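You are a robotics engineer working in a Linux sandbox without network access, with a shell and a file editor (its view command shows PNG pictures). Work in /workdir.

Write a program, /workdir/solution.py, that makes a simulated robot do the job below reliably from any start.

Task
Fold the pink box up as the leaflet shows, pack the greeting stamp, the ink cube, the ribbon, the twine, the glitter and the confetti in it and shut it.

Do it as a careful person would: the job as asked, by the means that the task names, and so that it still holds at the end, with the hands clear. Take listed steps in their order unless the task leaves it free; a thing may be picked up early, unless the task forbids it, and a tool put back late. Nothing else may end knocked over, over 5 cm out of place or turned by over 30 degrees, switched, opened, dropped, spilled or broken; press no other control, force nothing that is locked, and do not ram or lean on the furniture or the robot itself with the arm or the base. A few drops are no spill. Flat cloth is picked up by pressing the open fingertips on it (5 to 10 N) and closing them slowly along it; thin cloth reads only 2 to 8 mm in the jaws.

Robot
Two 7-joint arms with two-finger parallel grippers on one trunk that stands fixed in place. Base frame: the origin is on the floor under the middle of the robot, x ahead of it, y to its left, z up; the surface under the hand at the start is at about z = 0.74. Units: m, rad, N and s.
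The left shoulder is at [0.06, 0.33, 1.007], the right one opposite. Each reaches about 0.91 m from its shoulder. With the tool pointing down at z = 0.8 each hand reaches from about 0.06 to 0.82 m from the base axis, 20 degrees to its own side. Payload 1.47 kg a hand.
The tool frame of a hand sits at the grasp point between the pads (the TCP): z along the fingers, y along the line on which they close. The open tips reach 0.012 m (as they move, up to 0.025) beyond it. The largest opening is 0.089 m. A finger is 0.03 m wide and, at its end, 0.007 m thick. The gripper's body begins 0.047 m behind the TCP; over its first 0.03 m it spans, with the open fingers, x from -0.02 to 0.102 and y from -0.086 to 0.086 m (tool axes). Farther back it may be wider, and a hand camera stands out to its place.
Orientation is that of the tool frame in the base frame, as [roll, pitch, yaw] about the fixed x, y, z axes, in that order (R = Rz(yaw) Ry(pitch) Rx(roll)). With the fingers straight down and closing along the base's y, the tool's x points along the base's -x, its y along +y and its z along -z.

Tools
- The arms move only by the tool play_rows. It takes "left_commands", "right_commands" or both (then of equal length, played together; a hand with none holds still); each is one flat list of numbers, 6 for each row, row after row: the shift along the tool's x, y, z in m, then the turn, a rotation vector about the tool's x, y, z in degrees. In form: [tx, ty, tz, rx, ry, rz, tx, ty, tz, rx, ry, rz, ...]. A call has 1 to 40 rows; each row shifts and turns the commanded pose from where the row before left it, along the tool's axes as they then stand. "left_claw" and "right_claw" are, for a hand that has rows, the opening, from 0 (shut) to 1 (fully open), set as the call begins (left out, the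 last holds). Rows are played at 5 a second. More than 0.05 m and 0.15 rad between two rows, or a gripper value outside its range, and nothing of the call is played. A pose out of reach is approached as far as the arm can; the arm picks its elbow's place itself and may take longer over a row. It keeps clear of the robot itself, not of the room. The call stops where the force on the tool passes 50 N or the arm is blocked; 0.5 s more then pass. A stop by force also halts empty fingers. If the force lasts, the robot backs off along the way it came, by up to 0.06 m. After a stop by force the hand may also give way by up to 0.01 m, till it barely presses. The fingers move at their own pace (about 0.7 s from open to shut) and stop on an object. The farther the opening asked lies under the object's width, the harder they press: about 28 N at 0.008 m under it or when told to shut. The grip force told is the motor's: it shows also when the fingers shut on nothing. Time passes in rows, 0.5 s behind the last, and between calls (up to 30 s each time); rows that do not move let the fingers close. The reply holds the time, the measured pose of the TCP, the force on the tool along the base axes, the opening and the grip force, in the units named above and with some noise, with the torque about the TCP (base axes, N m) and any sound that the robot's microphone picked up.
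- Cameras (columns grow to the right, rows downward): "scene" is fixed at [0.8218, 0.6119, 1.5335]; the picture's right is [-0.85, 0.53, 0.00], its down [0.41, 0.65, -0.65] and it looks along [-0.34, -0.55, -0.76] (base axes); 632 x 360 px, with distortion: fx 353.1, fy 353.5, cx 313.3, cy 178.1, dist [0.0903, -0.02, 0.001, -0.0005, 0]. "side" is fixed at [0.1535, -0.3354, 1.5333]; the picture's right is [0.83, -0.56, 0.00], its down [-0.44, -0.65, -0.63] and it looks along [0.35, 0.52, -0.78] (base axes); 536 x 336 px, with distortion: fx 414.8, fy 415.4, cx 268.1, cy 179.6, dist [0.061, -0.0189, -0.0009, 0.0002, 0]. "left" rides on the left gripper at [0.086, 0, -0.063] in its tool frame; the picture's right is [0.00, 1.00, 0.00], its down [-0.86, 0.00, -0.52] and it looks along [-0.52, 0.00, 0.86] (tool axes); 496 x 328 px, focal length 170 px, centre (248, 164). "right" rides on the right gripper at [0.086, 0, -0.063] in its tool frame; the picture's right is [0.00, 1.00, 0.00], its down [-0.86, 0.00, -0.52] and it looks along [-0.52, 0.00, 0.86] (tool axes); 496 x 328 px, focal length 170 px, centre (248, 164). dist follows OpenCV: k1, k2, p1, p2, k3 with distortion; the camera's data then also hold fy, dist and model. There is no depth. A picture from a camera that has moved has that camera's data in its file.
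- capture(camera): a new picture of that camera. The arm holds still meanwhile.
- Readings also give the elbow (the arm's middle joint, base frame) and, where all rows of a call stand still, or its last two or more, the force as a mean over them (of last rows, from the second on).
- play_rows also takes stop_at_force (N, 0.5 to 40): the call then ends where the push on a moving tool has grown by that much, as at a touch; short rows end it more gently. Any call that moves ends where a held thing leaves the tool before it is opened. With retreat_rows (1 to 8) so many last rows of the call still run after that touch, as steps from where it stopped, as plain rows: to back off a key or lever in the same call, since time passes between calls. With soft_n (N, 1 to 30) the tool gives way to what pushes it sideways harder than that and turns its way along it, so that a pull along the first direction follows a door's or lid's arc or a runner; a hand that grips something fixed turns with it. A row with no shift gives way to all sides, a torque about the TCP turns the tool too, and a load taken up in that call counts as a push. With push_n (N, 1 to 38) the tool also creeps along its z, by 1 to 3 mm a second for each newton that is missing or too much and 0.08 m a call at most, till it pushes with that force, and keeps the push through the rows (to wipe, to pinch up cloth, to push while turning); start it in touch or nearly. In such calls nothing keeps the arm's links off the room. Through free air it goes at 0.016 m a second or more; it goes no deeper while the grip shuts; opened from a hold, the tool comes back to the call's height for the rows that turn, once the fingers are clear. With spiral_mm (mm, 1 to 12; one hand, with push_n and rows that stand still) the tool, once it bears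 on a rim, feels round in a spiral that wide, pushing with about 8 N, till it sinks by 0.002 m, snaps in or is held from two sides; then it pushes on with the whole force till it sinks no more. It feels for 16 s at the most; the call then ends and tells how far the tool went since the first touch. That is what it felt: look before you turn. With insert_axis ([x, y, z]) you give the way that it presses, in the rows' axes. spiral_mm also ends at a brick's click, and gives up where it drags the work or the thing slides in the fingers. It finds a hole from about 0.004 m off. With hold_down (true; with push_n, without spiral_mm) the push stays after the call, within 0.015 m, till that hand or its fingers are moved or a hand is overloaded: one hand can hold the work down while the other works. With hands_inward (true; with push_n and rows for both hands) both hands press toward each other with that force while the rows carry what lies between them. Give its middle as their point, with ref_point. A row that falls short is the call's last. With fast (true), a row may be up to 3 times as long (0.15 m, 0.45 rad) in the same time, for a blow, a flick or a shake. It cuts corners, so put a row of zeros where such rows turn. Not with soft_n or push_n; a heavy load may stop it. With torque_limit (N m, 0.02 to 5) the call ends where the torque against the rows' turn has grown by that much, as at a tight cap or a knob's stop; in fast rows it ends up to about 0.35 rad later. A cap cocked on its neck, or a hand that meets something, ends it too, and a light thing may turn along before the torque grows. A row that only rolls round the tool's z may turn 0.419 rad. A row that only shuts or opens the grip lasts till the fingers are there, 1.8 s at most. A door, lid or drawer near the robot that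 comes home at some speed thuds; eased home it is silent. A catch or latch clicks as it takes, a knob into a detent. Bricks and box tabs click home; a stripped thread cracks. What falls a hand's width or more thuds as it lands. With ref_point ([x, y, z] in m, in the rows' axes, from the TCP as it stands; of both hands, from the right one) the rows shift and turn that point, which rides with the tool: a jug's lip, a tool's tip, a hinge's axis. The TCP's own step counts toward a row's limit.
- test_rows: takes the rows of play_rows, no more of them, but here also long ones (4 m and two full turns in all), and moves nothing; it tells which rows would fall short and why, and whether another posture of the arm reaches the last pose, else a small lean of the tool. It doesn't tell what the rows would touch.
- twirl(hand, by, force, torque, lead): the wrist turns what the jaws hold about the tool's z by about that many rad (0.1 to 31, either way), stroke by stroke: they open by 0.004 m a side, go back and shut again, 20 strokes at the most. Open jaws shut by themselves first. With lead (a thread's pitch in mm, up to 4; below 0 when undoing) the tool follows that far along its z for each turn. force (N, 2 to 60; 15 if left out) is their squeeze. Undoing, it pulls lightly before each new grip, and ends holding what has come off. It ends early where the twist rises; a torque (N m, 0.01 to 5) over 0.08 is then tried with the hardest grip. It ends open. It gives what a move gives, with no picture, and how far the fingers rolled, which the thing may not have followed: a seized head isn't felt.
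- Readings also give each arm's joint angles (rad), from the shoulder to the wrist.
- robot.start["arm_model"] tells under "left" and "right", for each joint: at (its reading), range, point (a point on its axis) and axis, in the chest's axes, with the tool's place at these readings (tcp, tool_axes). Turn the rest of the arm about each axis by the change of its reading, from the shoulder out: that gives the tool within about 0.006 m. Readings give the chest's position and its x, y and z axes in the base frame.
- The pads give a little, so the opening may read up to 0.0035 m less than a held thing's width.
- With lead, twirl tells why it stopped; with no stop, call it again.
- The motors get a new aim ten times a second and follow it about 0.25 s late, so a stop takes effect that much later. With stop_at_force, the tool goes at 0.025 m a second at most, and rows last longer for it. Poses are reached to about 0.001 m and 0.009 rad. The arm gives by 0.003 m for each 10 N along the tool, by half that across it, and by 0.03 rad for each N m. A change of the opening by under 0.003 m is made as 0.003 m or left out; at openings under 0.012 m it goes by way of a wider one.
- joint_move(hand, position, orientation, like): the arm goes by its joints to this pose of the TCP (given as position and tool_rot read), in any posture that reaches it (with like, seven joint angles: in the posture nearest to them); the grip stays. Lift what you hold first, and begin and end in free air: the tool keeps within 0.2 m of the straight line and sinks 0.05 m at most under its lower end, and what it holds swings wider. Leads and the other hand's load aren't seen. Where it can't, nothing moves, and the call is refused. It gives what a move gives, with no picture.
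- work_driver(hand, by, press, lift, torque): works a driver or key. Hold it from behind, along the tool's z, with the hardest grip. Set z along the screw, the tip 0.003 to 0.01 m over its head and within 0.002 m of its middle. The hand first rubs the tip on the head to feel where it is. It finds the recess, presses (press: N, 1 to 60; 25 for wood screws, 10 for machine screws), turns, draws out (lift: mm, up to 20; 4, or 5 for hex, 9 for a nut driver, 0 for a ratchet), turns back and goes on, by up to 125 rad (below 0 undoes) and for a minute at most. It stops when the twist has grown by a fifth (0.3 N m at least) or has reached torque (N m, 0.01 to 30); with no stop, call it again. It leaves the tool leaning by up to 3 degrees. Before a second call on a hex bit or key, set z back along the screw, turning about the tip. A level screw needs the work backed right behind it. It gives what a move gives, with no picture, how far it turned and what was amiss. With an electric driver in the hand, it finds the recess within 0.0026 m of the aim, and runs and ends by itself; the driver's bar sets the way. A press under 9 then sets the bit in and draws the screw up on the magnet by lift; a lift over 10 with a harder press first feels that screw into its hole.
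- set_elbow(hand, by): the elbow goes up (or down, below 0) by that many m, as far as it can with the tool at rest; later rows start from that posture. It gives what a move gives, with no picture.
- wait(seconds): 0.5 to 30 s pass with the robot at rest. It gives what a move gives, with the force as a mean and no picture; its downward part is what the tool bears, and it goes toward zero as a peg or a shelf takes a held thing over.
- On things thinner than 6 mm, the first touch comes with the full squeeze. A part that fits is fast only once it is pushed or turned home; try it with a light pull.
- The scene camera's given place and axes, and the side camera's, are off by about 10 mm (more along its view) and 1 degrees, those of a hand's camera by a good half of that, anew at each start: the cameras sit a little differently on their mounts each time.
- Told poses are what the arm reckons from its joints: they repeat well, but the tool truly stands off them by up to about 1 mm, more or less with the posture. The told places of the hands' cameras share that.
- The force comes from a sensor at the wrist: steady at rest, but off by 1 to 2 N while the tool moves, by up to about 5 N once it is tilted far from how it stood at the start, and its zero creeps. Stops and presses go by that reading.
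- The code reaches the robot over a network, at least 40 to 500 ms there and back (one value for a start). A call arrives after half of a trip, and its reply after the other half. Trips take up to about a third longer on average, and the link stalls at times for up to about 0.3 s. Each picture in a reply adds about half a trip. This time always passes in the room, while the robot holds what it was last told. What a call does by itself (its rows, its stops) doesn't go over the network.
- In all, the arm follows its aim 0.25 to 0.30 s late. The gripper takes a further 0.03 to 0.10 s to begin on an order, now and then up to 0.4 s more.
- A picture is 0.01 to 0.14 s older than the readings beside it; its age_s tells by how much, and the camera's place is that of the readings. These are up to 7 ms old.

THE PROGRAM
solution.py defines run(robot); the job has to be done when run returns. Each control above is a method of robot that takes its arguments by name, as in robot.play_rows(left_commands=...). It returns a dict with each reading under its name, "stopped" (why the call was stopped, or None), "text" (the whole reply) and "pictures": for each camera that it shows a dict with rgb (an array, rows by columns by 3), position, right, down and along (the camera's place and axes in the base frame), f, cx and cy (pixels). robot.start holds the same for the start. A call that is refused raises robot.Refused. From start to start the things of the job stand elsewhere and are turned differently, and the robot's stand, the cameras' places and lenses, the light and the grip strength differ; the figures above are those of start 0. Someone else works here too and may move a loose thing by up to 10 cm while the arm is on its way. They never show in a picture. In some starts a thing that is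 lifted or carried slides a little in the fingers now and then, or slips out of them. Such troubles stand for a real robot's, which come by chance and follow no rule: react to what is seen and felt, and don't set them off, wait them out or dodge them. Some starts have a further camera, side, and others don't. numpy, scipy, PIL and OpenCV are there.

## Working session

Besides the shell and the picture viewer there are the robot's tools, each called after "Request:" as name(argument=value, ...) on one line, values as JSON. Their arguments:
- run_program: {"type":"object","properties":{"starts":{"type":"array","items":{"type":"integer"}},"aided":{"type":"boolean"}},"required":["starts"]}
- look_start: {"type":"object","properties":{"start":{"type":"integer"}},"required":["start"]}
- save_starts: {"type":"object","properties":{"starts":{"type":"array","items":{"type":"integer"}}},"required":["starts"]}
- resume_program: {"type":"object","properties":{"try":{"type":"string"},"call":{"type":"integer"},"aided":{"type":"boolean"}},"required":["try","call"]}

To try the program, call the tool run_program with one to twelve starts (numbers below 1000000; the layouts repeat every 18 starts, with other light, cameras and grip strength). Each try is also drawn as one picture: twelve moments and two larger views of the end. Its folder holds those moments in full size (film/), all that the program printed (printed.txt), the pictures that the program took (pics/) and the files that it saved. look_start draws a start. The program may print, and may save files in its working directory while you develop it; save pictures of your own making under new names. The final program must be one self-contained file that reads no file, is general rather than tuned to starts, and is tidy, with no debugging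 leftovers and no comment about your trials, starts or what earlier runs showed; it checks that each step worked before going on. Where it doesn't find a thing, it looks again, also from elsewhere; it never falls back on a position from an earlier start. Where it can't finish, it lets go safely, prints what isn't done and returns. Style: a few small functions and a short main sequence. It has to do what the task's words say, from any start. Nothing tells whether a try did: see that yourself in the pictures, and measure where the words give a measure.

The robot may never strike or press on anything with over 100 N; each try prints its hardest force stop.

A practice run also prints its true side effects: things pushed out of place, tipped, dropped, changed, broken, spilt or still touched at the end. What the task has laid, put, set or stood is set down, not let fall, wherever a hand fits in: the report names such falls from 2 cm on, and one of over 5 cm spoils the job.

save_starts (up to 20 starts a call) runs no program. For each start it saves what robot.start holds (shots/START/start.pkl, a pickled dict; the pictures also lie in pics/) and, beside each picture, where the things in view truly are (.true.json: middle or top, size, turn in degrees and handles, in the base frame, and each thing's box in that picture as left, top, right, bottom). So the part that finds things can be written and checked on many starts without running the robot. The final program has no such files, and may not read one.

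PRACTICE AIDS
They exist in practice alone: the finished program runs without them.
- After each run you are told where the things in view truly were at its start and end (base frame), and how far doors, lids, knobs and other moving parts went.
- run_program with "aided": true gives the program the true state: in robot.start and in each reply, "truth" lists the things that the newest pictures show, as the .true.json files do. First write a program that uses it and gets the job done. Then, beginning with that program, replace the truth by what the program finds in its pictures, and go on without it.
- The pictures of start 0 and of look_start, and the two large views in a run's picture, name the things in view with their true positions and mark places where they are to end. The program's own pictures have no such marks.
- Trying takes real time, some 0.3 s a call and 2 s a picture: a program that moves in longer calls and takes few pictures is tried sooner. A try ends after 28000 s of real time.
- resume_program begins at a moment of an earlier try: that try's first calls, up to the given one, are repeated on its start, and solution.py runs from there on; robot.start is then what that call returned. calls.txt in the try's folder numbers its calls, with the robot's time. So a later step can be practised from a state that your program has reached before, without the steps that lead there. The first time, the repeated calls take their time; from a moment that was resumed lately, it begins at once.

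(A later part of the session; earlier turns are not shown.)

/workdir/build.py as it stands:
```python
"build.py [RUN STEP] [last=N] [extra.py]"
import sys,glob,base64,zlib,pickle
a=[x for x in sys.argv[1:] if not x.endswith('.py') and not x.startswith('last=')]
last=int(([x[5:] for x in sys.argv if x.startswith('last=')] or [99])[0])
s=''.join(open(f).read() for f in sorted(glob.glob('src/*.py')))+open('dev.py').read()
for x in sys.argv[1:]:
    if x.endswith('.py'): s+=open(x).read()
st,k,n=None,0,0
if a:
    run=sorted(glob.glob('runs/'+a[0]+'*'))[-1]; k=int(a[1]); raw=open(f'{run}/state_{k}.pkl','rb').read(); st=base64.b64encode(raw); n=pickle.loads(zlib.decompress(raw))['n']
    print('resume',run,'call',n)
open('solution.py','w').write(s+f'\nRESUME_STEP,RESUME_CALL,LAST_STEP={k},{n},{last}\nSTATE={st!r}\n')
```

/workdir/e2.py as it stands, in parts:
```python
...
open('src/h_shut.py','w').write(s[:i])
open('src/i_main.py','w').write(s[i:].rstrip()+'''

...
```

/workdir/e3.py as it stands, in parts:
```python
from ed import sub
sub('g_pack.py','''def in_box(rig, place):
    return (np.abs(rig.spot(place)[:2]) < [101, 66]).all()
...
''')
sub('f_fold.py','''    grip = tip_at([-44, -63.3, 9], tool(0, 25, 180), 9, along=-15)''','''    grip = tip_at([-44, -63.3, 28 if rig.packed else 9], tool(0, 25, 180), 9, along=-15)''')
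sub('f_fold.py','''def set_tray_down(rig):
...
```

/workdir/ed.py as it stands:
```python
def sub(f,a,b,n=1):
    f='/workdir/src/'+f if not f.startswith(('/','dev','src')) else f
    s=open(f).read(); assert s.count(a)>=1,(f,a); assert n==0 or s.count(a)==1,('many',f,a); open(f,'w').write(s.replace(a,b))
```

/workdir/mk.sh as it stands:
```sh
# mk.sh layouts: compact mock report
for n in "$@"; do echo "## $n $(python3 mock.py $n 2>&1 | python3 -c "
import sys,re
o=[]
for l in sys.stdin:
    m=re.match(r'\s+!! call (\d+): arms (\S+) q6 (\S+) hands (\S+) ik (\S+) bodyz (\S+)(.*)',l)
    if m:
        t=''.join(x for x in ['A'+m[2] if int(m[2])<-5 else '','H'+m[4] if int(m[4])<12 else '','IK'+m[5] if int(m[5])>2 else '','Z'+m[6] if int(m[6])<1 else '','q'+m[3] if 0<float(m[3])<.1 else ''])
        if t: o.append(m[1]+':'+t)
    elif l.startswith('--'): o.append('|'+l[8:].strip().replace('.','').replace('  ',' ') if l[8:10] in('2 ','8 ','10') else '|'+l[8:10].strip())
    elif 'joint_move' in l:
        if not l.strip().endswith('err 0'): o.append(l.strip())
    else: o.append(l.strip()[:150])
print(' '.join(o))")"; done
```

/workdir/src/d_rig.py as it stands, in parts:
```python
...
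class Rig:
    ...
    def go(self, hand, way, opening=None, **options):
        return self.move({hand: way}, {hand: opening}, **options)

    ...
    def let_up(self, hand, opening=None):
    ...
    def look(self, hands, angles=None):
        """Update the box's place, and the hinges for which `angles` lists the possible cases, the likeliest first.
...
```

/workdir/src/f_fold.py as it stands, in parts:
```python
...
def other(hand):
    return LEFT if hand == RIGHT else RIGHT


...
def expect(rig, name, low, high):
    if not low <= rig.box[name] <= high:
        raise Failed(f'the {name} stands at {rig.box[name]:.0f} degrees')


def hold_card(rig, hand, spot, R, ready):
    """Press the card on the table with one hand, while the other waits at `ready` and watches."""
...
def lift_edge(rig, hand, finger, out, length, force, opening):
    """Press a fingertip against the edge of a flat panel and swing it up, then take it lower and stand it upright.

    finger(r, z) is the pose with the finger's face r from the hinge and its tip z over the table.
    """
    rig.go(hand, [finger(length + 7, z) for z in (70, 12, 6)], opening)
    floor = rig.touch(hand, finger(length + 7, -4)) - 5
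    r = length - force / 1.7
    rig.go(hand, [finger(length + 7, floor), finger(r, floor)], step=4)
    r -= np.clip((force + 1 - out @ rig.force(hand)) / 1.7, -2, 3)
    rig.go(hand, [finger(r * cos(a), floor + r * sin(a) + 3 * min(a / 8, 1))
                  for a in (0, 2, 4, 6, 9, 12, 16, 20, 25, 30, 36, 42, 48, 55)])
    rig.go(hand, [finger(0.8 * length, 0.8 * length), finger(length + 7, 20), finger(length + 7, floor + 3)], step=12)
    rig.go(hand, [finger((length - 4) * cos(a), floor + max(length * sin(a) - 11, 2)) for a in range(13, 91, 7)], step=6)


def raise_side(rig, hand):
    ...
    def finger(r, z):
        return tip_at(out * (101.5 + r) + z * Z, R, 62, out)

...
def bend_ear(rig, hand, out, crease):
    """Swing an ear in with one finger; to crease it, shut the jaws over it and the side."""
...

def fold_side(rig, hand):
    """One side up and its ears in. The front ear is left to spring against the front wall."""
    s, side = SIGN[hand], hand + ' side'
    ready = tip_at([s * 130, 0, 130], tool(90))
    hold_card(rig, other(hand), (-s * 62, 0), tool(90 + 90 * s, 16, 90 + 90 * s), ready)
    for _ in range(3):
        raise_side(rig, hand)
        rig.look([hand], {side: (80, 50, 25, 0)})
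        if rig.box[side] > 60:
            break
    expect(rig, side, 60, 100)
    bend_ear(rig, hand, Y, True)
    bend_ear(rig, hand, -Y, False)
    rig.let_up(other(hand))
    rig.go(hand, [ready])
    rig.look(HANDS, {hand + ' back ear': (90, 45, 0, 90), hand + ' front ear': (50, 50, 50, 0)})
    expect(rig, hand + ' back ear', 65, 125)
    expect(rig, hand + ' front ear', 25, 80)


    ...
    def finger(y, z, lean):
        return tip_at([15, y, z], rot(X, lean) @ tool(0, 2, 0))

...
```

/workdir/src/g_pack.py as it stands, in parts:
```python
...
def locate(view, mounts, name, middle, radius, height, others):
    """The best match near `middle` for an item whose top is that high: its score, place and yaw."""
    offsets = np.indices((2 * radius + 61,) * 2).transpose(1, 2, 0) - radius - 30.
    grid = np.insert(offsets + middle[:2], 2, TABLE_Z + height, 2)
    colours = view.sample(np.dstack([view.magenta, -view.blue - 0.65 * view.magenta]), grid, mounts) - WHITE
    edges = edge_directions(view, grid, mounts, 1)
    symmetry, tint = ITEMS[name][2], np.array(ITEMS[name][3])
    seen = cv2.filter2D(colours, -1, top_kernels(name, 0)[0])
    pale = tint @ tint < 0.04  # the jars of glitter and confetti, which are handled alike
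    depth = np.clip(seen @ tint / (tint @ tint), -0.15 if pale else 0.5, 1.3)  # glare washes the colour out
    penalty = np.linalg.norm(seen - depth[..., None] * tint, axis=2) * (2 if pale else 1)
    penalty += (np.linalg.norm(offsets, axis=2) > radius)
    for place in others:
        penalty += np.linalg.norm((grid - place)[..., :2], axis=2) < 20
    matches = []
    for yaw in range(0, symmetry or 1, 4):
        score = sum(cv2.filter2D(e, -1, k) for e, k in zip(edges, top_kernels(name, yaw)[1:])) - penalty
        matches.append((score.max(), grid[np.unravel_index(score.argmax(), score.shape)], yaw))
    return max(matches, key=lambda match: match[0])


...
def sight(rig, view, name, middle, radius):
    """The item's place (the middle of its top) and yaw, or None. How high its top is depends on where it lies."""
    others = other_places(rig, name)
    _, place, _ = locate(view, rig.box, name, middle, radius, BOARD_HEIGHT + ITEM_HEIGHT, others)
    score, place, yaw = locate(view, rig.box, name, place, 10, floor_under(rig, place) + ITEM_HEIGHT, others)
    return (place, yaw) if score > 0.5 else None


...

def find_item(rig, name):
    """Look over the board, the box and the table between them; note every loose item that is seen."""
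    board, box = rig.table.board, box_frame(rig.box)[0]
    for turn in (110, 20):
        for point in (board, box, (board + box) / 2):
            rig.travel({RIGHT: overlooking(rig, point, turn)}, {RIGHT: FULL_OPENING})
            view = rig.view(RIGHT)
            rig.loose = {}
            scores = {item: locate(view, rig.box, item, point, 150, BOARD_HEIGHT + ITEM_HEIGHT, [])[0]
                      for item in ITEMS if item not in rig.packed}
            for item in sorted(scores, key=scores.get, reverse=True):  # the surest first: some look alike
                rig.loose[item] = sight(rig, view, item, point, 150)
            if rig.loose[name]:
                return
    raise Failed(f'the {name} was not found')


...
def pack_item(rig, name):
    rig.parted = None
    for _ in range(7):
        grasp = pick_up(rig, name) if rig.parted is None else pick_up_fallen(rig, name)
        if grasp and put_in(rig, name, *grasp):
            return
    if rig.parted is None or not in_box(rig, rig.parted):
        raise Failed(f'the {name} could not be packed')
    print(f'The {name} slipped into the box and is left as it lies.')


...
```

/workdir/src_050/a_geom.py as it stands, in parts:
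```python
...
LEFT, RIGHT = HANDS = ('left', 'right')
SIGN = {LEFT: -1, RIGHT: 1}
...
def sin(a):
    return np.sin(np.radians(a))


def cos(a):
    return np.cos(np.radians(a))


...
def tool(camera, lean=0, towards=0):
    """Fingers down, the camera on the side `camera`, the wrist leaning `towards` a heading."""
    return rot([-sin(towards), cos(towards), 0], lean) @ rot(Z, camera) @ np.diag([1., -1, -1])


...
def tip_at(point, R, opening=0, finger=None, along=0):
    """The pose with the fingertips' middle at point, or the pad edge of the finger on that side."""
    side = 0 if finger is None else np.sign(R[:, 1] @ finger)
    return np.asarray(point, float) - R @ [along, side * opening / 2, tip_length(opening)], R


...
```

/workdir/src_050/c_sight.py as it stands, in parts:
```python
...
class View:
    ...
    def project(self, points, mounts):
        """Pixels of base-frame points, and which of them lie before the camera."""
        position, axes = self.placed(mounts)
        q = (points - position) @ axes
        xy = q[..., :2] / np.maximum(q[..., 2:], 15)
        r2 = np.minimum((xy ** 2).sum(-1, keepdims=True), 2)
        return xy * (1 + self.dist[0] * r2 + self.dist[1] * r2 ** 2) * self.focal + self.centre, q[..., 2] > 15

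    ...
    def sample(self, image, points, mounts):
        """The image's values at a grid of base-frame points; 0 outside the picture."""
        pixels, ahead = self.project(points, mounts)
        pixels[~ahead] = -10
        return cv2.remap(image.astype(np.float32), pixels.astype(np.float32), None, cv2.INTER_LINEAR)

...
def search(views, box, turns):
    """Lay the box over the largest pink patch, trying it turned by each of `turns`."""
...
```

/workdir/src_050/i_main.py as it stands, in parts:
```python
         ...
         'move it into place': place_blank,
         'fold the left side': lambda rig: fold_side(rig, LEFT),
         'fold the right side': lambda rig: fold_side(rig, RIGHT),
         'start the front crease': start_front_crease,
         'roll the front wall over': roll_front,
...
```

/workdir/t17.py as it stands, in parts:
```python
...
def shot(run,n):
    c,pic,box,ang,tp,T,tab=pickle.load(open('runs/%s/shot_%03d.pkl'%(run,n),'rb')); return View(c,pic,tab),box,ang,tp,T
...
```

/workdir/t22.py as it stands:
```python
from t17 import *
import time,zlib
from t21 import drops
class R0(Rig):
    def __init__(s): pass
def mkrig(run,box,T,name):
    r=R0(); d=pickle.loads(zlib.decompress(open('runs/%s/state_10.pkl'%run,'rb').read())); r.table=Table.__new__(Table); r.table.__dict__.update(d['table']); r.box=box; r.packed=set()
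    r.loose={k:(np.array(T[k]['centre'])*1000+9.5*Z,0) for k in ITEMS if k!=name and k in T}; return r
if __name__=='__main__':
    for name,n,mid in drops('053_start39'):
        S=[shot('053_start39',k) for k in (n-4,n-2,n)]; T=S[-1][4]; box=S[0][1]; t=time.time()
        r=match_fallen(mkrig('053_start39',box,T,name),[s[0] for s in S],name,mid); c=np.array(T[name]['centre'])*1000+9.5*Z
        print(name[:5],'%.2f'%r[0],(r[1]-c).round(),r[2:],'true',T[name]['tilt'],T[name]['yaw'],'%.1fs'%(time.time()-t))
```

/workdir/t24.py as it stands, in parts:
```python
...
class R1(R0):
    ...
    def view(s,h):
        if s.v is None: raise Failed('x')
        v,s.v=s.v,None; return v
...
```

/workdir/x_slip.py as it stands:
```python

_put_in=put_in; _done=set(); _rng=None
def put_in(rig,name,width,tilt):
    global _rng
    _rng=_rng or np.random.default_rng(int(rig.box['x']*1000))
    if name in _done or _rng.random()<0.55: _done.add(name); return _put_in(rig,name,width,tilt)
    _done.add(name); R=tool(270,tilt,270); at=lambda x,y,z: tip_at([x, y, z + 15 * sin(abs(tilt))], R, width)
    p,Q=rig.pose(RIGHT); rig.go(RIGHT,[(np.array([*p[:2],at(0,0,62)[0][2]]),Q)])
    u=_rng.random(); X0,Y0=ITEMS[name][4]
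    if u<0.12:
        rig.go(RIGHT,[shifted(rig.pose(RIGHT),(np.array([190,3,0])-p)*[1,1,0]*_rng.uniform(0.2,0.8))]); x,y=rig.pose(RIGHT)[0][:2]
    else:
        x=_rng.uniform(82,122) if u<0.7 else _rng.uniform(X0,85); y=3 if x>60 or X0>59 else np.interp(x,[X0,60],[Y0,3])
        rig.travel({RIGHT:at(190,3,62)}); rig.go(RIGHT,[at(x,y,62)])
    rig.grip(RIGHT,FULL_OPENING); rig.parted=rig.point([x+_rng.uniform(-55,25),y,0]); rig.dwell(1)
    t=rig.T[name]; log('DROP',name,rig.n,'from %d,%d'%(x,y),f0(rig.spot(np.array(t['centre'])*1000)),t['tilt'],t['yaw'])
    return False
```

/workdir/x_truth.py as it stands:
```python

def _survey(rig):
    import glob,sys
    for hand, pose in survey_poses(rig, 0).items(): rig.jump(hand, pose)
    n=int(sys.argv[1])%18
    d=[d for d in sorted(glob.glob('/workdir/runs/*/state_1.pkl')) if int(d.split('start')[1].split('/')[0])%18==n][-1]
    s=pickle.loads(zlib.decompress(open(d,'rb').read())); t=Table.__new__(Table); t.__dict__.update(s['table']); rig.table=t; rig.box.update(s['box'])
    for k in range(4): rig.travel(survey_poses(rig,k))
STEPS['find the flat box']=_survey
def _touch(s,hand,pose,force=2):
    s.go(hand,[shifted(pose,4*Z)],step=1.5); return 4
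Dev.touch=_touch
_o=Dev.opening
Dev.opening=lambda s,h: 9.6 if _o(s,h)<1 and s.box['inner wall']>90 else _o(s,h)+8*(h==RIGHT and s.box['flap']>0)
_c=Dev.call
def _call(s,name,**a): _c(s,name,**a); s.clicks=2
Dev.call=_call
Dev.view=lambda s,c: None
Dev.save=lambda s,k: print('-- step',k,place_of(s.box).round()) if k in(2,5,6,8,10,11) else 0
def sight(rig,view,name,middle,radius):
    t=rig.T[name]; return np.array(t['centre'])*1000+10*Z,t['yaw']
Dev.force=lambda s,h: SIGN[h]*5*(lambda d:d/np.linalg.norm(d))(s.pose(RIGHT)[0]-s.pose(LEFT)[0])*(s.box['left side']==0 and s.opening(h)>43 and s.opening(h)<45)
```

View /workdir/runs/057_start205/film.png

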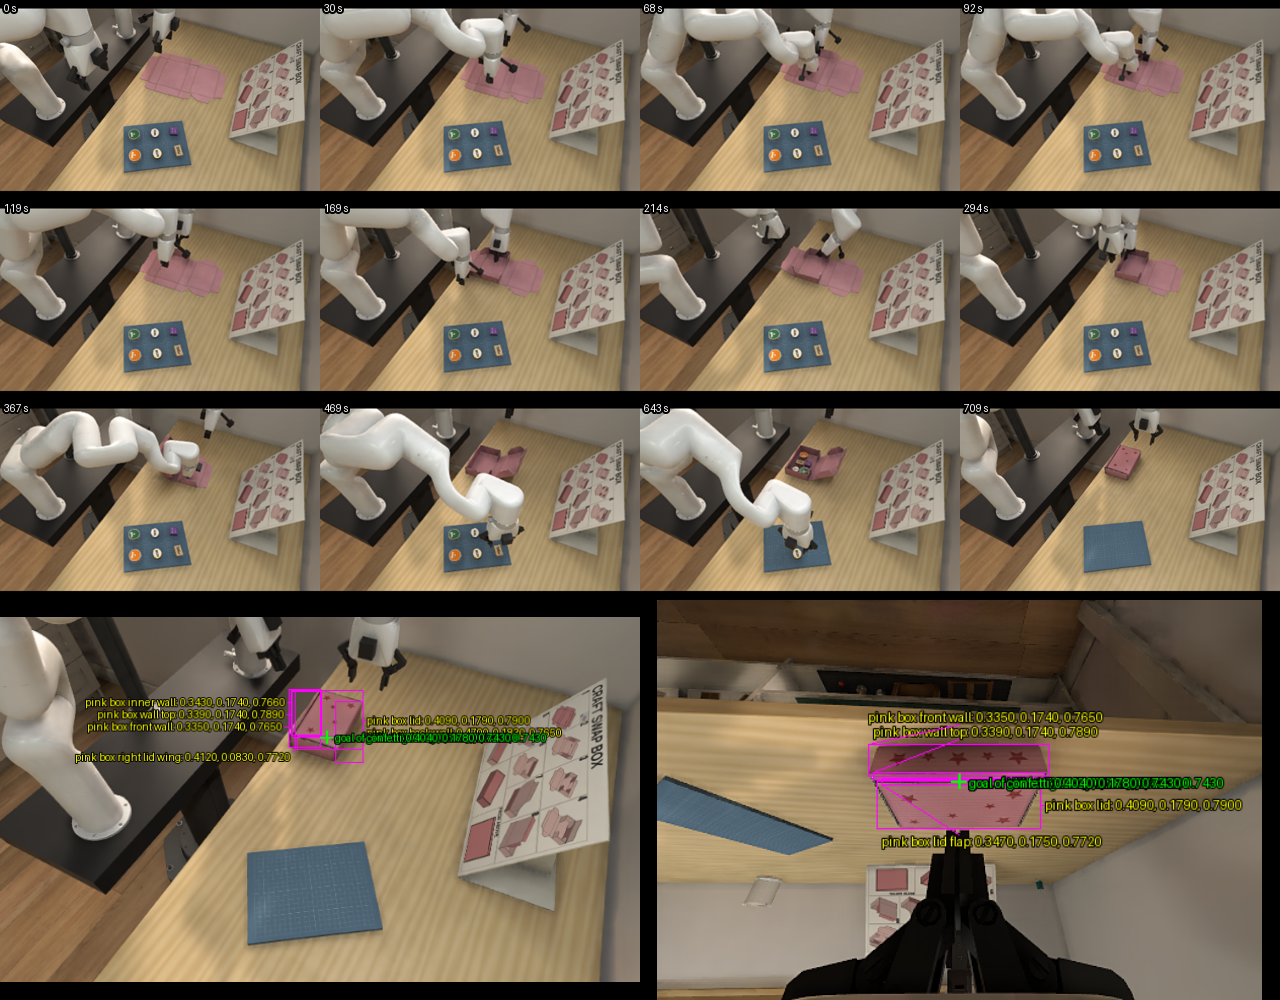

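```bash
cd /workdir; cat > cs.py <<'E'
"cs.py RUN: contact sheet: the box before shutting (right camera) and after"
import sys,glob,cv2,numpy as np
T=[]
for d in sorted(glob.glob('runs/%s_*'%sys.argv[1])):
    R=sorted(glob.glob(d+'/pics/*_right.png'),key=lambda f:int(f.split('/')[-1].split('_')[0]))
    a,b=cv2.imread(R[-3]),cv2.imread(R[-1]); h,w=a.shape[:2]
    f=lambda im,y0,y1: cv2.resize(im[int(h*y0):int(h*y1),int(w*.2):int(w*.8)],(330,int(330*(y1-y0)*h/(w*.6))),interpolation=cv2.INTER_AREA)
    t=cv2.resize(np.vstack([f(a,.1,.72),f(b,.25,.62)]),(330,360)); t=np.clip(t*(120/t.mean()),0,255).astype(np.uint8)
    cv2.putText(t,d.split('start')[1],(4,18),0,0.6,(0,255,255),2); T.append(t)
while len(T)%4: T.append(T[0]*0)
cv2.imwrite('v/a.png',np.vstack([np.hstack(T[i:i+4]) for i in range(0,len(T),4)]))
E
python3 cs.py 057
```

```text
(no output)
```

View /workdir/v/a.png

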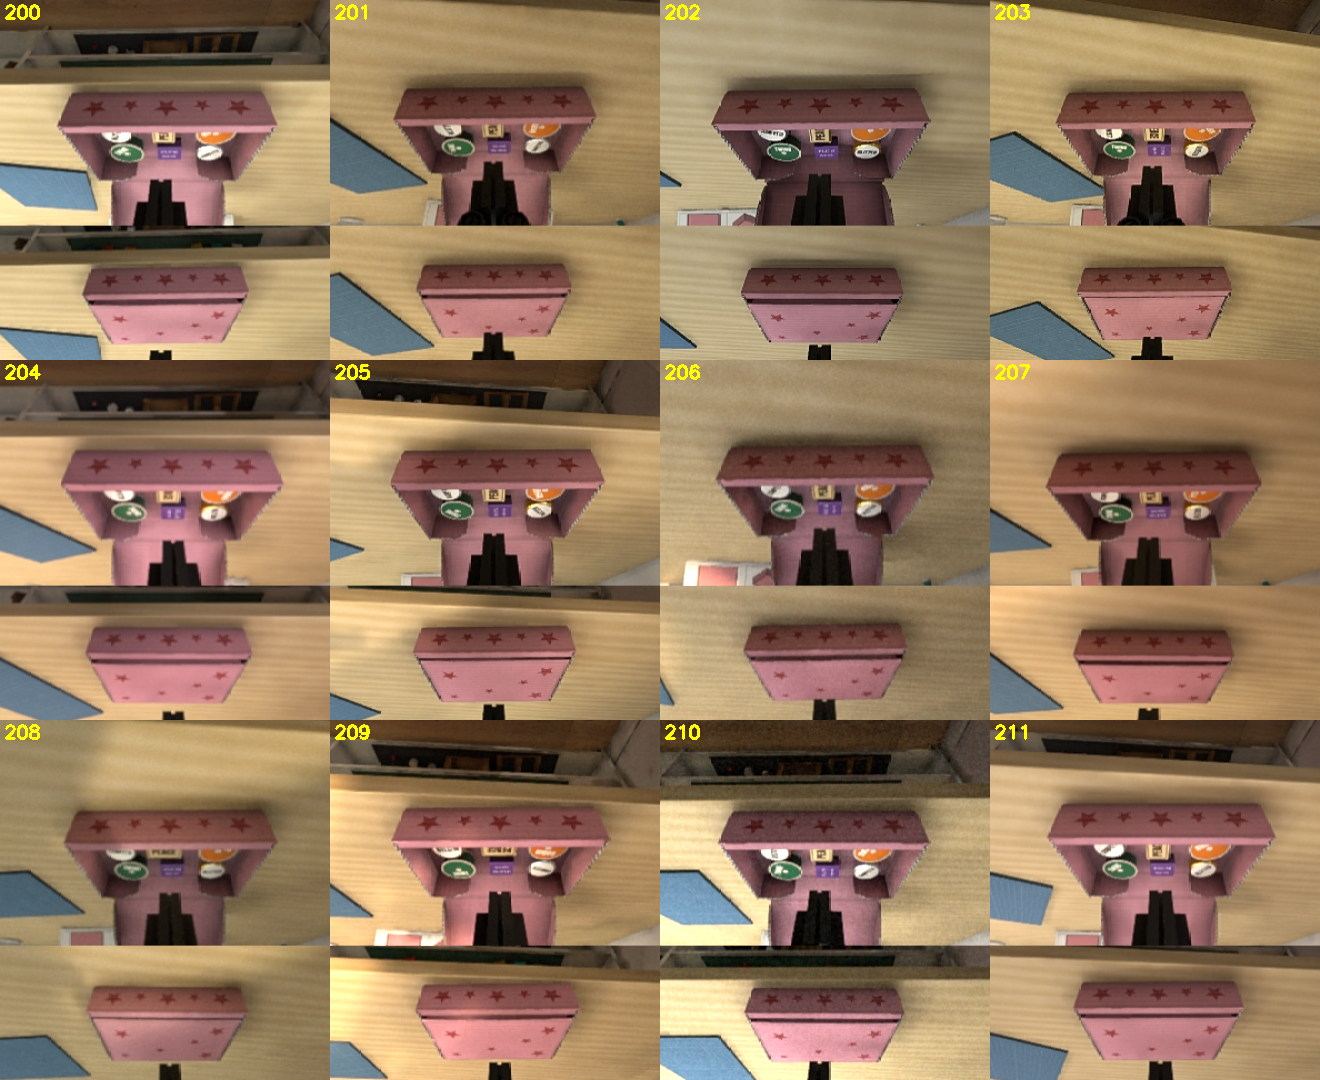

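```bash
cd /workdir; cat t17.py | head -30; cat t24.py; grep -o -E "^[0-9]+ .*\bls=[0-9]+" runs/050_start37/log.txt | sed -E 's/^([0-9]+) .*ls=/\1:/' | tr '\n' ' '; echo; grep -o -E "^[0-9]+ .*\brs=[0-9]+" runs/050_start37/log.txt | sed -E 's/^([0-9]+) .*rs=/\1:/' | tr '\n' ' '; sed -n '/^== 2/,/^== 4/p' runs/050_start37/log.txt | cut -c1-110 | head -48
```

```text
import sys,glob,pickle,re
exec(''.join(open(f).read() for f in sorted(glob.glob('src/*.py'))))
def shot(run,n):
    c,pic,box,ang,tp,T,tab=pickle.load(open('runs/%s/shot_%03d.pkl'%(run,n),'rb')); return View(c,pic,tab),box,ang,tp,T
if __name__=='__main__':
  for run,n in (('045_start32',237),('045_start28',201),('045_start26',187),('045_start29',211)):
    v,box,ang,tp,T=shot(run,n)
    b=fit([v],{**box,'right wing':80},{'x':5,'y':5,'yaw':2})
    print(run,ang['rlw'],[(a,round(misfit([v],{**b,'right wing':a}),4)) for a in range(50,111,10)])
from t22 import *
class R1(R0):
    def travel(s,*a): pass
    def view(s,h):
        if s.v is None: raise Failed('x')
        v,s.v=s.v,None; return v
for d in sorted(glob.glob('runs/05[04]_*')):
    L=open(d+'/log.txt').read(); n=int(re.search(r'== 10 .*call (\d+)',L)[1])+3
    v,box,ang,tp,T=shot(d[5:],n); r=mkrig(d[5:],box,T,''); r.__class__=R1; r.v=v; t=time.time()
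    try: find_item(r,'greeting stamp')
    except Failed: pass
    o=[]
    for k in ITEMS:
        s=r.loose.get(k)
        if not s: o.append(k[:3]+':none'); continue
        e={j:np.linalg.norm((s[0]-np.array(T[j]['centre'])*1000)[:2]) for j in ITEMS if j in T}; j=min(e,key=e.get)
        if j!=k or e[j]>4: o.append('%s>%s %.0f'%(k[:3],j[:3],e[j]))
    print(d[5:],o,'%.1fs'%(time.time()-t))
38:52 39:23 40:89 41:138 43:81 47:86 48:90 52:81 55:87 56:81 108:90 
75:49 76:21 77:88 78:137 80:80 84:83 85:89 89:80 92:87 93:80 108:90 110:80 119:88 == 2 fold the left side (call 26, t=50) at 444,185,-87 [0,1|1]
27 L -130,0,131 q-0.4,-0.2,0.4,2.5,0.1,0.9,0.0 R 47,0,115 w0
  look  28R  29L  d1 [1,1|0] mis 0.016 0.2s
30 R 48,-1,11
31 R 48,0,7 [0,1|0] STOP
32 R 48,0,7 e-5,5,12 F-4,2,13
33 R 48,0,7 e-5,5,12 F3,-4,28
  look  34L  d2 [-1,2|1] mis 0.009 0.1s
35 L -125,-1,8 w62
36 L -125,0,3 STOP
37 L -116,0,3 e-5,0,0 F-10,1,0
38 L -97,1,40 e-4,1,2 F-9,-2,6 ls=52
39 L -125,0,5 ls=23
40 L -72,0,39 F-4,0,-1 ls=89
41 L -41,0,29 e-2,0,3 F-7,-2,6 lbe=-6 lfe=-6 ls=138
42 wait lbe=-12 lfe=-12
43 L -104,1,81 lbe=-0 lfe=-0 ls=81
44 L -121,0,122
  look  45L  d1 [-2,1|0] mis 0.010 left side:86 0.1s
46 L -159,106,7 w49 q-0.3,0.4,0.3,2.2,-0.2,0.6,0.2
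47 L -94,58,8 w49 lbe=125 ls=86
48 L -91,50,7 F-2,2,-1 w26 lbe=142 ls=90
49 L -95,46,8 F-3,3,0 w17 lbe=158
50 L -100,41,8 w8 lbe=172
51 L -93,46,7 w23 lbe=150
52 L -97,87,7 w48 lbe=93 ls=81
53 L -96,87,78
54 L -160,-106,8 w48 q-0.3,-0.2,0.3,3.0,0.2,0.4,-0.1
55 L -88,-73,8 w48 lfe=98 ls=87
56 L -115,-112,8 w48 lfe=49 ls=81
57 L -115,-112,78
58 R 45,1,7 e0,1,-3 F3,-3,10
59 R 47,0,25 e1,0,-10
60 R 46,0,86
61 L -129,0,132
  look  62L  63R  d3 [1,1|0] mis 0.019 left back ear:94 left front ear:47 0.5s
== 3 fold the right side (call 63, t=123) at 444,187,-86 [1,1|0]
64 L -46,-1,114 w0 R 130,1,131
  look  65L  66R  d3 [-2,0|0] mis 0.021 0.3s
67 L -48,0,12
68 L -48,0,8 STOP
69 L -48,0,6 e2,5,12 F2,-4,26
70 L -48,0,6 e2,5,12 F2,-5,28
  look  71R  d2 [0,0|0] mis 0.022 0.2s
72 R 125,0,9 w62
73 R 125,-1,3 STOP
74 R 116,1,3 e5,1,0 F8,-1,3 [0,1|0]
75 R 98,2,37 e6,2,1 F11,-2,6 rs=49 [-1,1|0]
```

```bash
cd /workdir; cat > t26.py <<'E'
from t17 import *
rows=[]
for d in sorted(glob.glob('runs/05[045]_*'))[::2][:16]:
    L=open(d+'/log.txt').read(); n=int(re.search(r'== 10 .*call (\d+)',L)[1])+3
    v,box,ang,tp,T=shot(d[5:],n); r=[]
    for k in ('glitter','confetti'):
        c=np.array(T[k]['centre'])*1000; px=v.project(c[None],box)[0][0]
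        im=cv2.getRectSubPix(v.rgb,(44,44),tuple(map(float,px))); r.append(cv2.resize(im,(150,150),interpolation=cv2.INTER_CUBIC))
    rows.append(np.hstack(r))
im=np.vstack([np.hstack(rows[i:i+4]) for i in range(0,16,4)])
cv2.imwrite('v/a.png',im[...,::-1])
E
python3 t26.py
```

```text
(no output)
```

View /workdir/v/a.png

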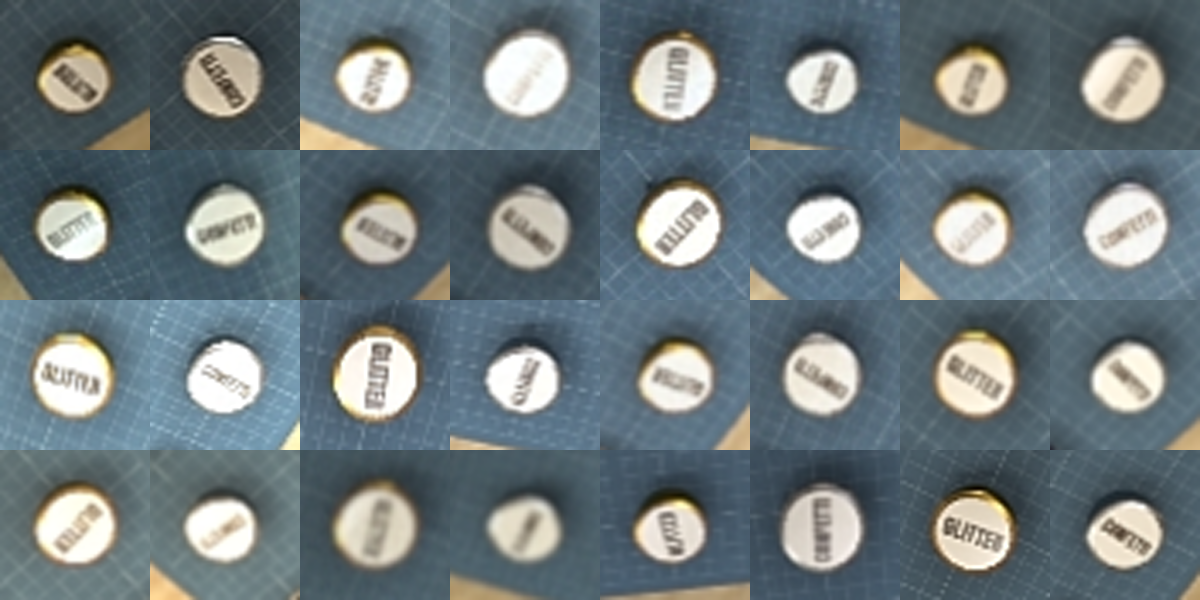

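```bash
cd /workdir; cp -r src src_057; cat > e4.py <<'E'
from ed import sub
sub('g_pack.py','''def find_item(rig, name):
''','''def tell_tins_apart(rig, view):
    """Both tins have white lids, but the glitter's rim is golden and the confetti's silver."""
    tins, angles = [rig.loose.get('glitter'), rig.loose.get('confetti')], np.arange(0, 360, 10)
    rim = 20 * np.dstack([cos(angles), sin(angles), 0 * angles])
    if all(tins):
        tins.sort(key=lambda tin: view.sample(view.blue, tin[0] + rim, rig.box).mean())
        rig.loose['glitter'], rig.loose['confetti'] = tins


def find_item(rig, name):
''')
sub('g_pack.py','''                rig.loose[item] = sight(rig, view, item, point, 150)
''','''                rig.loose[item] = sight(rig, view, item, point, 150)
            tell_tins_apart(rig, view)
''')
sub('g_pack.py','''    pale = tint @ tint < 0.04  # the jars of glitter and confetti, which are handled alike
''','''    pale = tint @ tint < 0.04  # the tins of glitter and confetti
''')
sub('g_pack.py','''    print(f'The {name} slipped into the box and is left as it lies.')''','''    print(f'The {name} slipped from the jaws over the box and could not be taken up again.')''')
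sub('f_fold.py','''def fold_side(rig, hand):
    """One side up and its ears in. The front ear is left to spring against the front wall."""
    s, side = SIGN[hand], hand + ' side'
    ready = tip_at([s * 130, 0, 130], tool(90))
    hold_card(rig, other(hand), (-s * 62, 0), tool(90 + 90 * s, 16, 90 + 90 * s), ready)
    for _ in range(3):
        raise_side(rig, hand)
        rig.look([hand], {side: (80, 50, 25, 0)})
        if rig.box[side] > 60:
            break
    expect(rig, side, 60, 100)
    bend_ear(rig, hand, Y, True)
    bend_ear(rig, hand, -Y, False)
    rig.let_up(other(hand))
    rig.go(hand, [ready])
    rig.look(HANDS, {hand + ' back ear': (90, 45, 0, 90), hand + ' front ear': (50, 50, 50, 0)})
    expect(rig, hand + ' back ear', 65, 125)
    expect(rig, hand + ' front ear', 25, 80)
''','''def over_side(hand):
    return tip_at([SIGN[hand] * 130, 0, 130], tool(90))


def hold_base_for(rig, hand):
    """The other hand holds the base down, so that this one can work on its side of the box."""
    s = SIGN[hand]
    if other(hand) not in rig.pressing:
        hold_card(rig, other(hand), (-s * 62, 0), tool(90 + 90 * s, 16, 90 + 90 * s), over_side(hand))


def fold_sides(rig):
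    for hand in (RIGHT, LEFT):
        side = hand + ' side'
        if hand in rig.pressing:
            rig.let_up(hand)
        hold_base_for(rig, hand)
        for _ in range(3):
            raise_side(rig, hand)
            rig.look([hand], {side: (80, 50, 25, 0)})
            if rig.box[side] > 60:
                break
        expect(rig, side, 60, 100)


def fold_ears(rig):
    """The back ears are creased; the front ears are left to spring against the front wall."""
    for hand in HANDS:
        hold_base_for(rig, hand)
        bend_ear(rig, hand, Y, True)
        bend_ear(rig, hand, -Y, False)
        rig.let_up(other(hand))
        rig.go(hand, [over_side(hand)])
        rig.look(HANDS, {hand + ' back ear': (90, 45, 0, 90), hand + ' front ear': (50, 50, 50, 0)})
        expect(rig, hand + ' back ear', 65, 125)
        expect(rig, hand + ' front ear', 25, 80)
''')
sub('i_main.py','''         'fold the left side': lambda rig: fold_side(rig, LEFT),
         'fold the right side': lambda rig: fold_side(rig, RIGHT),
''','''         'fold the sides up': fold_sides,
         'fold the ears in': fold_ears,
''')
sub('f_fold.py','''    rig.go(hand, [finger((length - 4) * cos(a), floor + max(length * sin(a) - 11, 2)) for a in range(13, 91, 7)], step=6)''',
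'''    upright = [finger((length - 4) * cos(a), floor + max(length * sin(a) - 11, 2)) for a in range(13, 91, 7)]
    rig.go(hand, upright, step=6)''')
E
python3 e4.py; cat > t27.py <<'E'
from t22 import *
m=[]
for d in sorted(glob.glob('runs/05[045]_*')+glob.glob('runs/047_*')):
    L=open(d+'/log.txt').read(); q=re.search(r'== 10 .*call (\d+)',L)
    if not q: continue
    v,box,ang,tp,T=shot(d[5:],int(q[1])+3); a=np.arange(0,360,10); rim=20*np.dstack([cos(a),sin(a),0*a]); o=[]
    for k in('glitter','confetti'):
        c=np.array(T[k]['centre'])*1000; c[2]=767
        _,c,_=locate(v,box,k,c,10,27,[]); o.append(v.sample(v.blue,c+rim,box).mean())
    m.append(o)
m=np.array(m); print(len(m),m.min(0),m.max(0),np.sort(m[:,1]-m[:,0])[:5])
E
python3 t27.py; python3 t24.py | tr '\n' ' ' | cut -c1-1200
```

```text
42 [0.06432483 0.20647904] [0.16998063 0.2712942 ] [0.07718185 0.07769077 0.07826468 0.07887428 0.07897732]
050_start37 [] 5.3s 050_start38 [] 5.1s 050_start39 [] 4.9s 050_start41 [] 5.0s 050_start42 [] 4.9s 050_start43 [] 5.1s 050_start45 [] 5.1s 050_start46 [] 5.2s 050_start49 [] 4.5s 050_start51 [] 4.6s 050_start52 ['twi>twi 4'] 3.8s 050_start53 [] 4.8s 054_start54 [] 4.8s 054_start55 [] 5.1s 054_start56 [] 4.9s 054_start57 [] 5.2s 054_start58 [] 5.3s 054_start59 [] 5.3s 054_start60 [] 5.1s 054_start62 [] 5.7s 054_start65 [] 5.6s 054_start66 [] 5.7s 054_start68 [] 5.7s 054_start71 [] 5.5s 
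```

```bash
cd /workdir; python3 build.py x_truth.py; bash mk.sh 3 2>&1 | tail -8 | cut -c1-200; python3 build.py x_slip.py; tail -3 solution.py
```

```text
## 3 |2 [450 200 -84] |5 105:A-45 106:A-45 107:A-58 108:A-58 109:A-40 110:A-23 112:A-19 113:A-15 |6 |8 [395 190 -84] 202:H6 203:H-2 |10 [405 180 -86] FAILED 10 pack the supplies 'NoneType' object has 

RESUME_STEP,RESUME_CALL,LAST_STEP=0,0,99
STATE=None
```

Request:
run_program(starts=[90,91,93,95,97,99,100,103,104,105,106,107], aided=true)

```text
start 90: the program ran to its end; ended at 982 s after 506 calls; force stops 0; side effects: none; picture: runs/058_start90/film.png
truly, at the start (base frame, m): pink box middle [0.427, 0.223, 0.741], turned -42.0 degrees; greeting stamp middle [0.494, -0.064, 0.757], turned -89.0 degrees; pink box inside top [0.428, 0.224, 0.743], turned -42.0 degrees; ink cube middle [0.491, -0.154, 0.757], turned -103.0 degrees; ribbon middle [0.671, -0.08, 0.757], turned -104.0 degrees; twine middle [0.663, -0.171, 0.757], turned -86.0 degrees; glitter middle [0.582, -0.069, 0.757], turned -88.0 degrees; confetti middle [0.574, -0.16, 0.757], turned -102.0 degrees; project board middle [0.58, -0.117, 0.744], turned -95.0 degrees; pink box front wall middle [0.367, 0.155, 0.741], turned to -0.0 degrees (shut 90.0, open 0.0); pink box wall top middle [0.349, 0.135, 0.741], turned to -0.0 degrees (shut 90.0, open 0.0); pink box back wall middle [0.486, 0.291, 0.741], turned to -0.0 degrees (shut 90.0, open 0.0); pink box left side middle [0.333, 0.306, 0.741], turned to 0.0 degrees (shut 90.0, open 0.0); pink box inner wall middle [0.331, 0.116, 0.741], turned to -0.0 degrees (shut 90.0, open 0.0); pink box right side middle [0.52, 0.14, 0.741], turned to 0.0 degrees (shut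 90.0, open 0.0); pink box left front ear middle [0.272, 0.237, 0.741], turned to -0.0 degrees (shut 90.0, open 0.0)
truly, at the end (base frame, m): pink box middle [0.402, 0.182, 0.741], turned -87.0 degrees; greeting stamp middle [0.381, 0.178, 0.752], turned 3.0 degrees; pink box inside top [0.403, 0.182, 0.743], turned -87.0 degrees; ink cube middle [0.426, 0.187, 0.752], turned 3.0 degrees; ribbon middle [0.377, 0.241, 0.752], turned -26.0 degrees; twine middle [0.431, 0.127, 0.752], turned -7.0 degrees; glitter middle [0.386, 0.12, 0.752], turned 77.0 degrees; confetti middle [0.425, 0.245, 0.752], turned 59.0 degrees; pink box wall top middle [0.338, 0.178, 0.789], turned to 82.7 degrees (shut 90.0, open 0.0); pink box lid flap middle [0.347, 0.179, 0.775], turned to 88.8 degrees (shut 90.0, open 0.0); pink box front wall middle [0.335, 0.178, 0.765], turned to 89.4 degrees (shut 90.0, open 0.0); pink box inner wall middle [0.342, 0.179, 0.766], turned to 96.4 degrees (shut 90.0, open 0.0); pink box lid middle [0.409, 0.182, 0.791], turned to 90.3 degrees (shut 90.0, open 0.0); pink box back wall middle [0.469, 0.186, 0.765], turned to 87.1 degrees (shut 90.0, open 0.0); pink box right front ear middle [0.343, 0.106, 0.766], turned to 89.6 degrees (shut 90.0, open 0.0); pink box left front ear middle [0.334, 0.251, 0.766], turned to 89.6 degrees (shut 90.0, open 0.0)
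truly, parts that move: pink box front wall turns from 90 (shut) to 0 (open) degrees: -0 at the start, -0 to 90.6 on the way, 89.4 at the end; pink box wall top turns from 90 (shut) to 0 (open) degrees: -0 at the start, -0 to 98 on the way, 82.7 at the end; pink box back wall turns from 90 (shut) to 0 (open) degrees: -0 at the start, -0.3 to 90.5 on the way, 87.1 at the end; pink box left side turns from 90 (shut) to 0 (open) degrees: 0 at the start, 0 to 139.9 on the way, 88.9 at the end; pink box inner wall turns from 90 (shut) to 0 (open) degrees: -0 at the start, -0 to 104.9 on the way, 96.4 at the end; pink box right side turns from 90 (shut) to 0 (open) degrees: 0 at the start, 0 to 139.7 on the way, 88.8 at the end; pink box left front ear turns from 90 (shut) to 0 (open) degrees: -0 at the start, -11.2 to 97.5 on the way, 89.6 at the end; pink box left back ear turns from 90 (shut) to 0 (open) degrees: 0 at the start, -11.2 to 172 on the way, 89.3 at the end
DONE

start 91: the program ran to its end; ended at 931 s after 492 calls; force stops 0; side effects: none; picture: runs/058_start91/film.png
truly, at the start (base frame, m): pink box middle [0.462, 0.108, 0.741], turned -55.0 degrees; greeting stamp middle [0.461, -0.142, 0.757], turned 174.0 degrees; pink box inside top [0.463, 0.109, 0.743], turned -55.0 degrees; ink cube middle [0.372, -0.127, 0.757], turned 160.0 degrees; ribbon middle [0.422, -0.315, 0.757], turned 159.0 degrees; twine middle [0.332, -0.296, 0.757], turned 177.0 degrees; glitter middle [0.445, -0.228, 0.757], turned 175.0 degrees; confetti middle [0.355, -0.208, 0.757], turned 161.0 degrees; pink box front wall middle [0.387, 0.056, 0.741], turned to -0.0 degrees (shut 90.0, open 0.0); pink box wall top middle [0.365, 0.041, 0.741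], turned to -0.0 degrees (shut 90.0, open 0.0); pink box inner wall middle [0.344, 0.026, 0.741], turned to -0.0 degrees (shut 90.0, open 0.0); pink box left front ear middle [0.314, 0.158, 0.741], turned to -0.0 degrees (shut 90.0, open 0.0); project board middle [0.397, -0.22, 0.744], turned 168.0 degrees; pink box left side middle [0.39, 0.211, 0.741], turned to 0.0 degrees (shut 90.0, open 0.0); pink box right front ear middle [0.457, -0.048, 0.741], turned to -0.0 degrees (shut 90.0, open 0.0); pink box right side middle [0.533, 0.005, 0.741], turned to 0.0 degrees (shut 90.0, open 0.0)
truly, at the end (base frame, m): pink box middle [0.404, 0.18, 0.741], turned -87.0 degrees; greeting stamp middle [0.383, 0.176, 0.752], turned -177.0 degrees; pink box inside top [0.406, 0.18, 0.743], turned -87.0 degrees; ink cube middle [0.431, 0.187, 0.752], turned -176.0 degrees; ribbon middle [0.379, 0.237, 0.752], turned -137.0 degrees; twine middle [0.434, 0.124, 0.752], turned 159.0 degrees; glitter middle [0.387, 0.116, 0.752], turned -130.0 degrees; confetti middle [0.428, 0.244, 0.752], turned -135.0 degrees; pink box wall top middle [0.341, 0.177, 0.789], turned to 82.3 degrees (shut 90.0, open 0.0); pink box lid flap middle [0.349, 0.177, 0.772], turned to 88.0 degrees (shut 90.0, open 0.0); pink box front wall middle [0.338, 0.176, 0.765], turned to 89.4 degrees (shut 90.0, open 0.0); pink box inner wall middle [0.345, 0.177, 0.766], turned to 96.7 degrees (shut 90.0, open 0.0); pink box lid middle [0.412, 0.181, 0.79], turned to 91.4 degrees (shut 90.0, open 0.0); pink box left front ear middle [0.337, 0.249, 0.765], turned to 89.6 degrees (shut 90.0, open 0.0); pink box back wall middle [0.472, 0.184, 0.765], turned to 87.2 degrees (shut 90.0, open 0.0); pink box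 right front ear middle [0.345, 0.104, 0.766], turned to 89.6 degrees (shut 90.0, open 0.0)
truly, parts that move: pink box front wall turns from 90 (shut) to 0 (open) degrees: -0 at the start, -0 to 90.5 on the way, 89.4 at the end; pink box wall top turns from 90 (shut) to 0 (open) degrees: -0 at the start, -0 to 98.6 on the way, 82.3 at the end; pink box inner wall turns from 90 (shut) to 0 (open) degrees: -0 at the start, -0 to 109 on the way, 96.7 at the end; pink box left front ear turns from 90 (shut) to 0 (open) degrees: -0 at the start, -11.2 to 98.5 on the way, 89.6 at the end; pink box left side turns from 90 (shut) to 0 (open) degrees: 0 at the start, 0 to 139.8 on the way, 89.3 at the end; pink box right front ear turns from 90 (shut) to 0 (open) degrees: -0 at the start, -10.5 to 98.1 on the way, 89.6 at the end; pink box right side turns from 90 (shut) to 0 (open) degrees: 0 at the start, 0 to 139.5 on the way, 88.8 at the end; pink box left back ear turns from 90 (shut) to 0 (open) degrees: 0 at the start, -11.1 to 171.7 on the way, 89.4 at the end
DONE

start 93: the program ran to its end; ended at 1025 s after 530 calls; force stops 0; side effects: swap ink was dropped, not set down; ink cube was let fall 5 cm into its place; confetti was let fall 5 cm into its place; picture: runs/058_start93/film.png
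truly, at the start (base frame, m): pink box middle [0.541, 0.283, 0.741], turned 10.0 degrees; greeting stamp middle [0.625, -0.111, 0.757], turned 116.0 degrees; pink box inside top [0.54, 0.285, 0.743], turned 10.0 degrees; ink cube middle [0.59, -0.028, 0.757], turned 102.0 degrees; ribbon middle [0.457, -0.171, 0.757], turned 101.0 degrees; twine middle [0.426, -0.084, 0.757], turned 119.0 degrees; glitter middle [0.543, -0.143, 0.757], turned 117.0 degrees; confetti middle [0.512, -0.057, 0.757], turned 103.0 degrees; project board middle [0.525, -0.099, 0.744], turned 110.0 degrees; pink box left front ear middle [0.434, 0.17, 0.741], turned to -0.0 degrees (shut 90.0, open 0.0); pink box left side middle [0.418, 0.261, 0.741], turned to 0.0 degrees (shut 90.0, open 0.0); pink box front wall middle [0.557, 0.194, 0.741], turned to -0.0 degrees (shut 90.0, open 0.0); pink box wall top middle [0.562, 0.168, 0.741], turned to -0.0 degrees (shut 90.0, open 0.0); pink box inner wall middle [0.566, 0.142, 0.741], turned to -0.0 degrees (shut 90.0, open 0.0); pink box left back ear middle [0.402, 0.349, 0.741], turned to 0.0 degrees (shut 90.0, open 0.0); pink box back wall middle [0.525, 0.372, 0.741], turned to -0.0 degrees (shut 90.0, open 0.0)
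truly, at the end (base frame, m): pink box middle [0.403, 0.184, 0.741], turned -86.0 degrees; greeting stamp middle [0.382, 0.179, 0.752], turned -175.0 degrees; pink box inside top [0.405, 0.184, 0.743], turned -86.0 degrees; ink cube middle [0.425, 0.191, 0.752], turned -86.0 degrees; ribbon middle [0.373, 0.24, 0.752], turned -104.0 degrees; twine middle [0.434, 0.129, 0.752], turned -129.0 degrees; glitter middle [0.382, 0.12, 0.752], turned -79.0 degrees; confetti middle [0.422, 0.072, 0.76], turned -176.0 degrees; pink box right lid wing middle [0.556, 0.098, 0.82], turned to 94.7 degrees (shut 90.0, open 0.0); pink box left lid wing middle [0.544, 0.288, 0.82], turned to 95.2 degrees (shut 90.0, open 0.0); pink box right back ear middle [0.472, 0.112, 0.765], turned to 88.4 degrees (shut 90.0, open 0.0); pink box right side middle [0.41, 0.082, 0.765], turned to 88.8 degrees (shut 90.0, open 0.0); pink box lid flap middle [0.605, 0.197, 0.859], turned to 62.3 degrees (shut 90.0, open 0.0); pink box left side middle [0.396, 0.285, 0.765], turned to 89.1 degrees (shut 90.0, open 0.0); pink box lid middle [0.558, 0.194, 0.805], turned to -0.5 degrees (shut 90.0, open 0.0); pink box left back ear middle [0.461, 0.263, 0.765], turned to 89.3 degrees (shut 90.0, open 0.0)
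truly, parts that move: pink box left front ear turns from 90 (shut) to 0 (open) degrees: -0 at the start, -11.1 to 98.7 on the way, 89.6 at the end; pink box left side turns from 90 (shut) to 0 (open) degrees: 0 at the start, 0 to 139.8 on the way, 89.1 at the end; pink box front wall turns from 90 (shut) to 0 (open) degrees: -0 at the start, -0 to 90.6 on the way, 89.4 at the end; pink box wall top turns from 90 (shut) to 0 (open) degrees: -0 at the start, -0 to 98.4 on the way, 82 at the end; pink box inner wall turns from 90 (shut) to 0 (open) degrees: -0 at the start, -0 to 107.9 on the way, 97.1 at the end; pink box left back ear turns from 90 (shut) to 0 (open) degrees: 0 at the start, -11.1 to 172 on the way, 89.3 at the end; pink box back wall turns from 90 (shut) to 0 (open) degrees: -0 at the start, -0.4 to 84.8 on the way, 35.7 at the end; pink box left lid wing turns from 90 (shut) to 0 (open) degrees: 0 at the start, 0 to 165.8 on the way, 95.2 at the end
FAILED 10 pack the supplies the confetti was not found call 527

start 95: the program ran to its end; ended at 1031 s after 499 calls; force stops 0; side effects: glitter was let fall 4 cm into its place; picture: runs/058_start95/film.png
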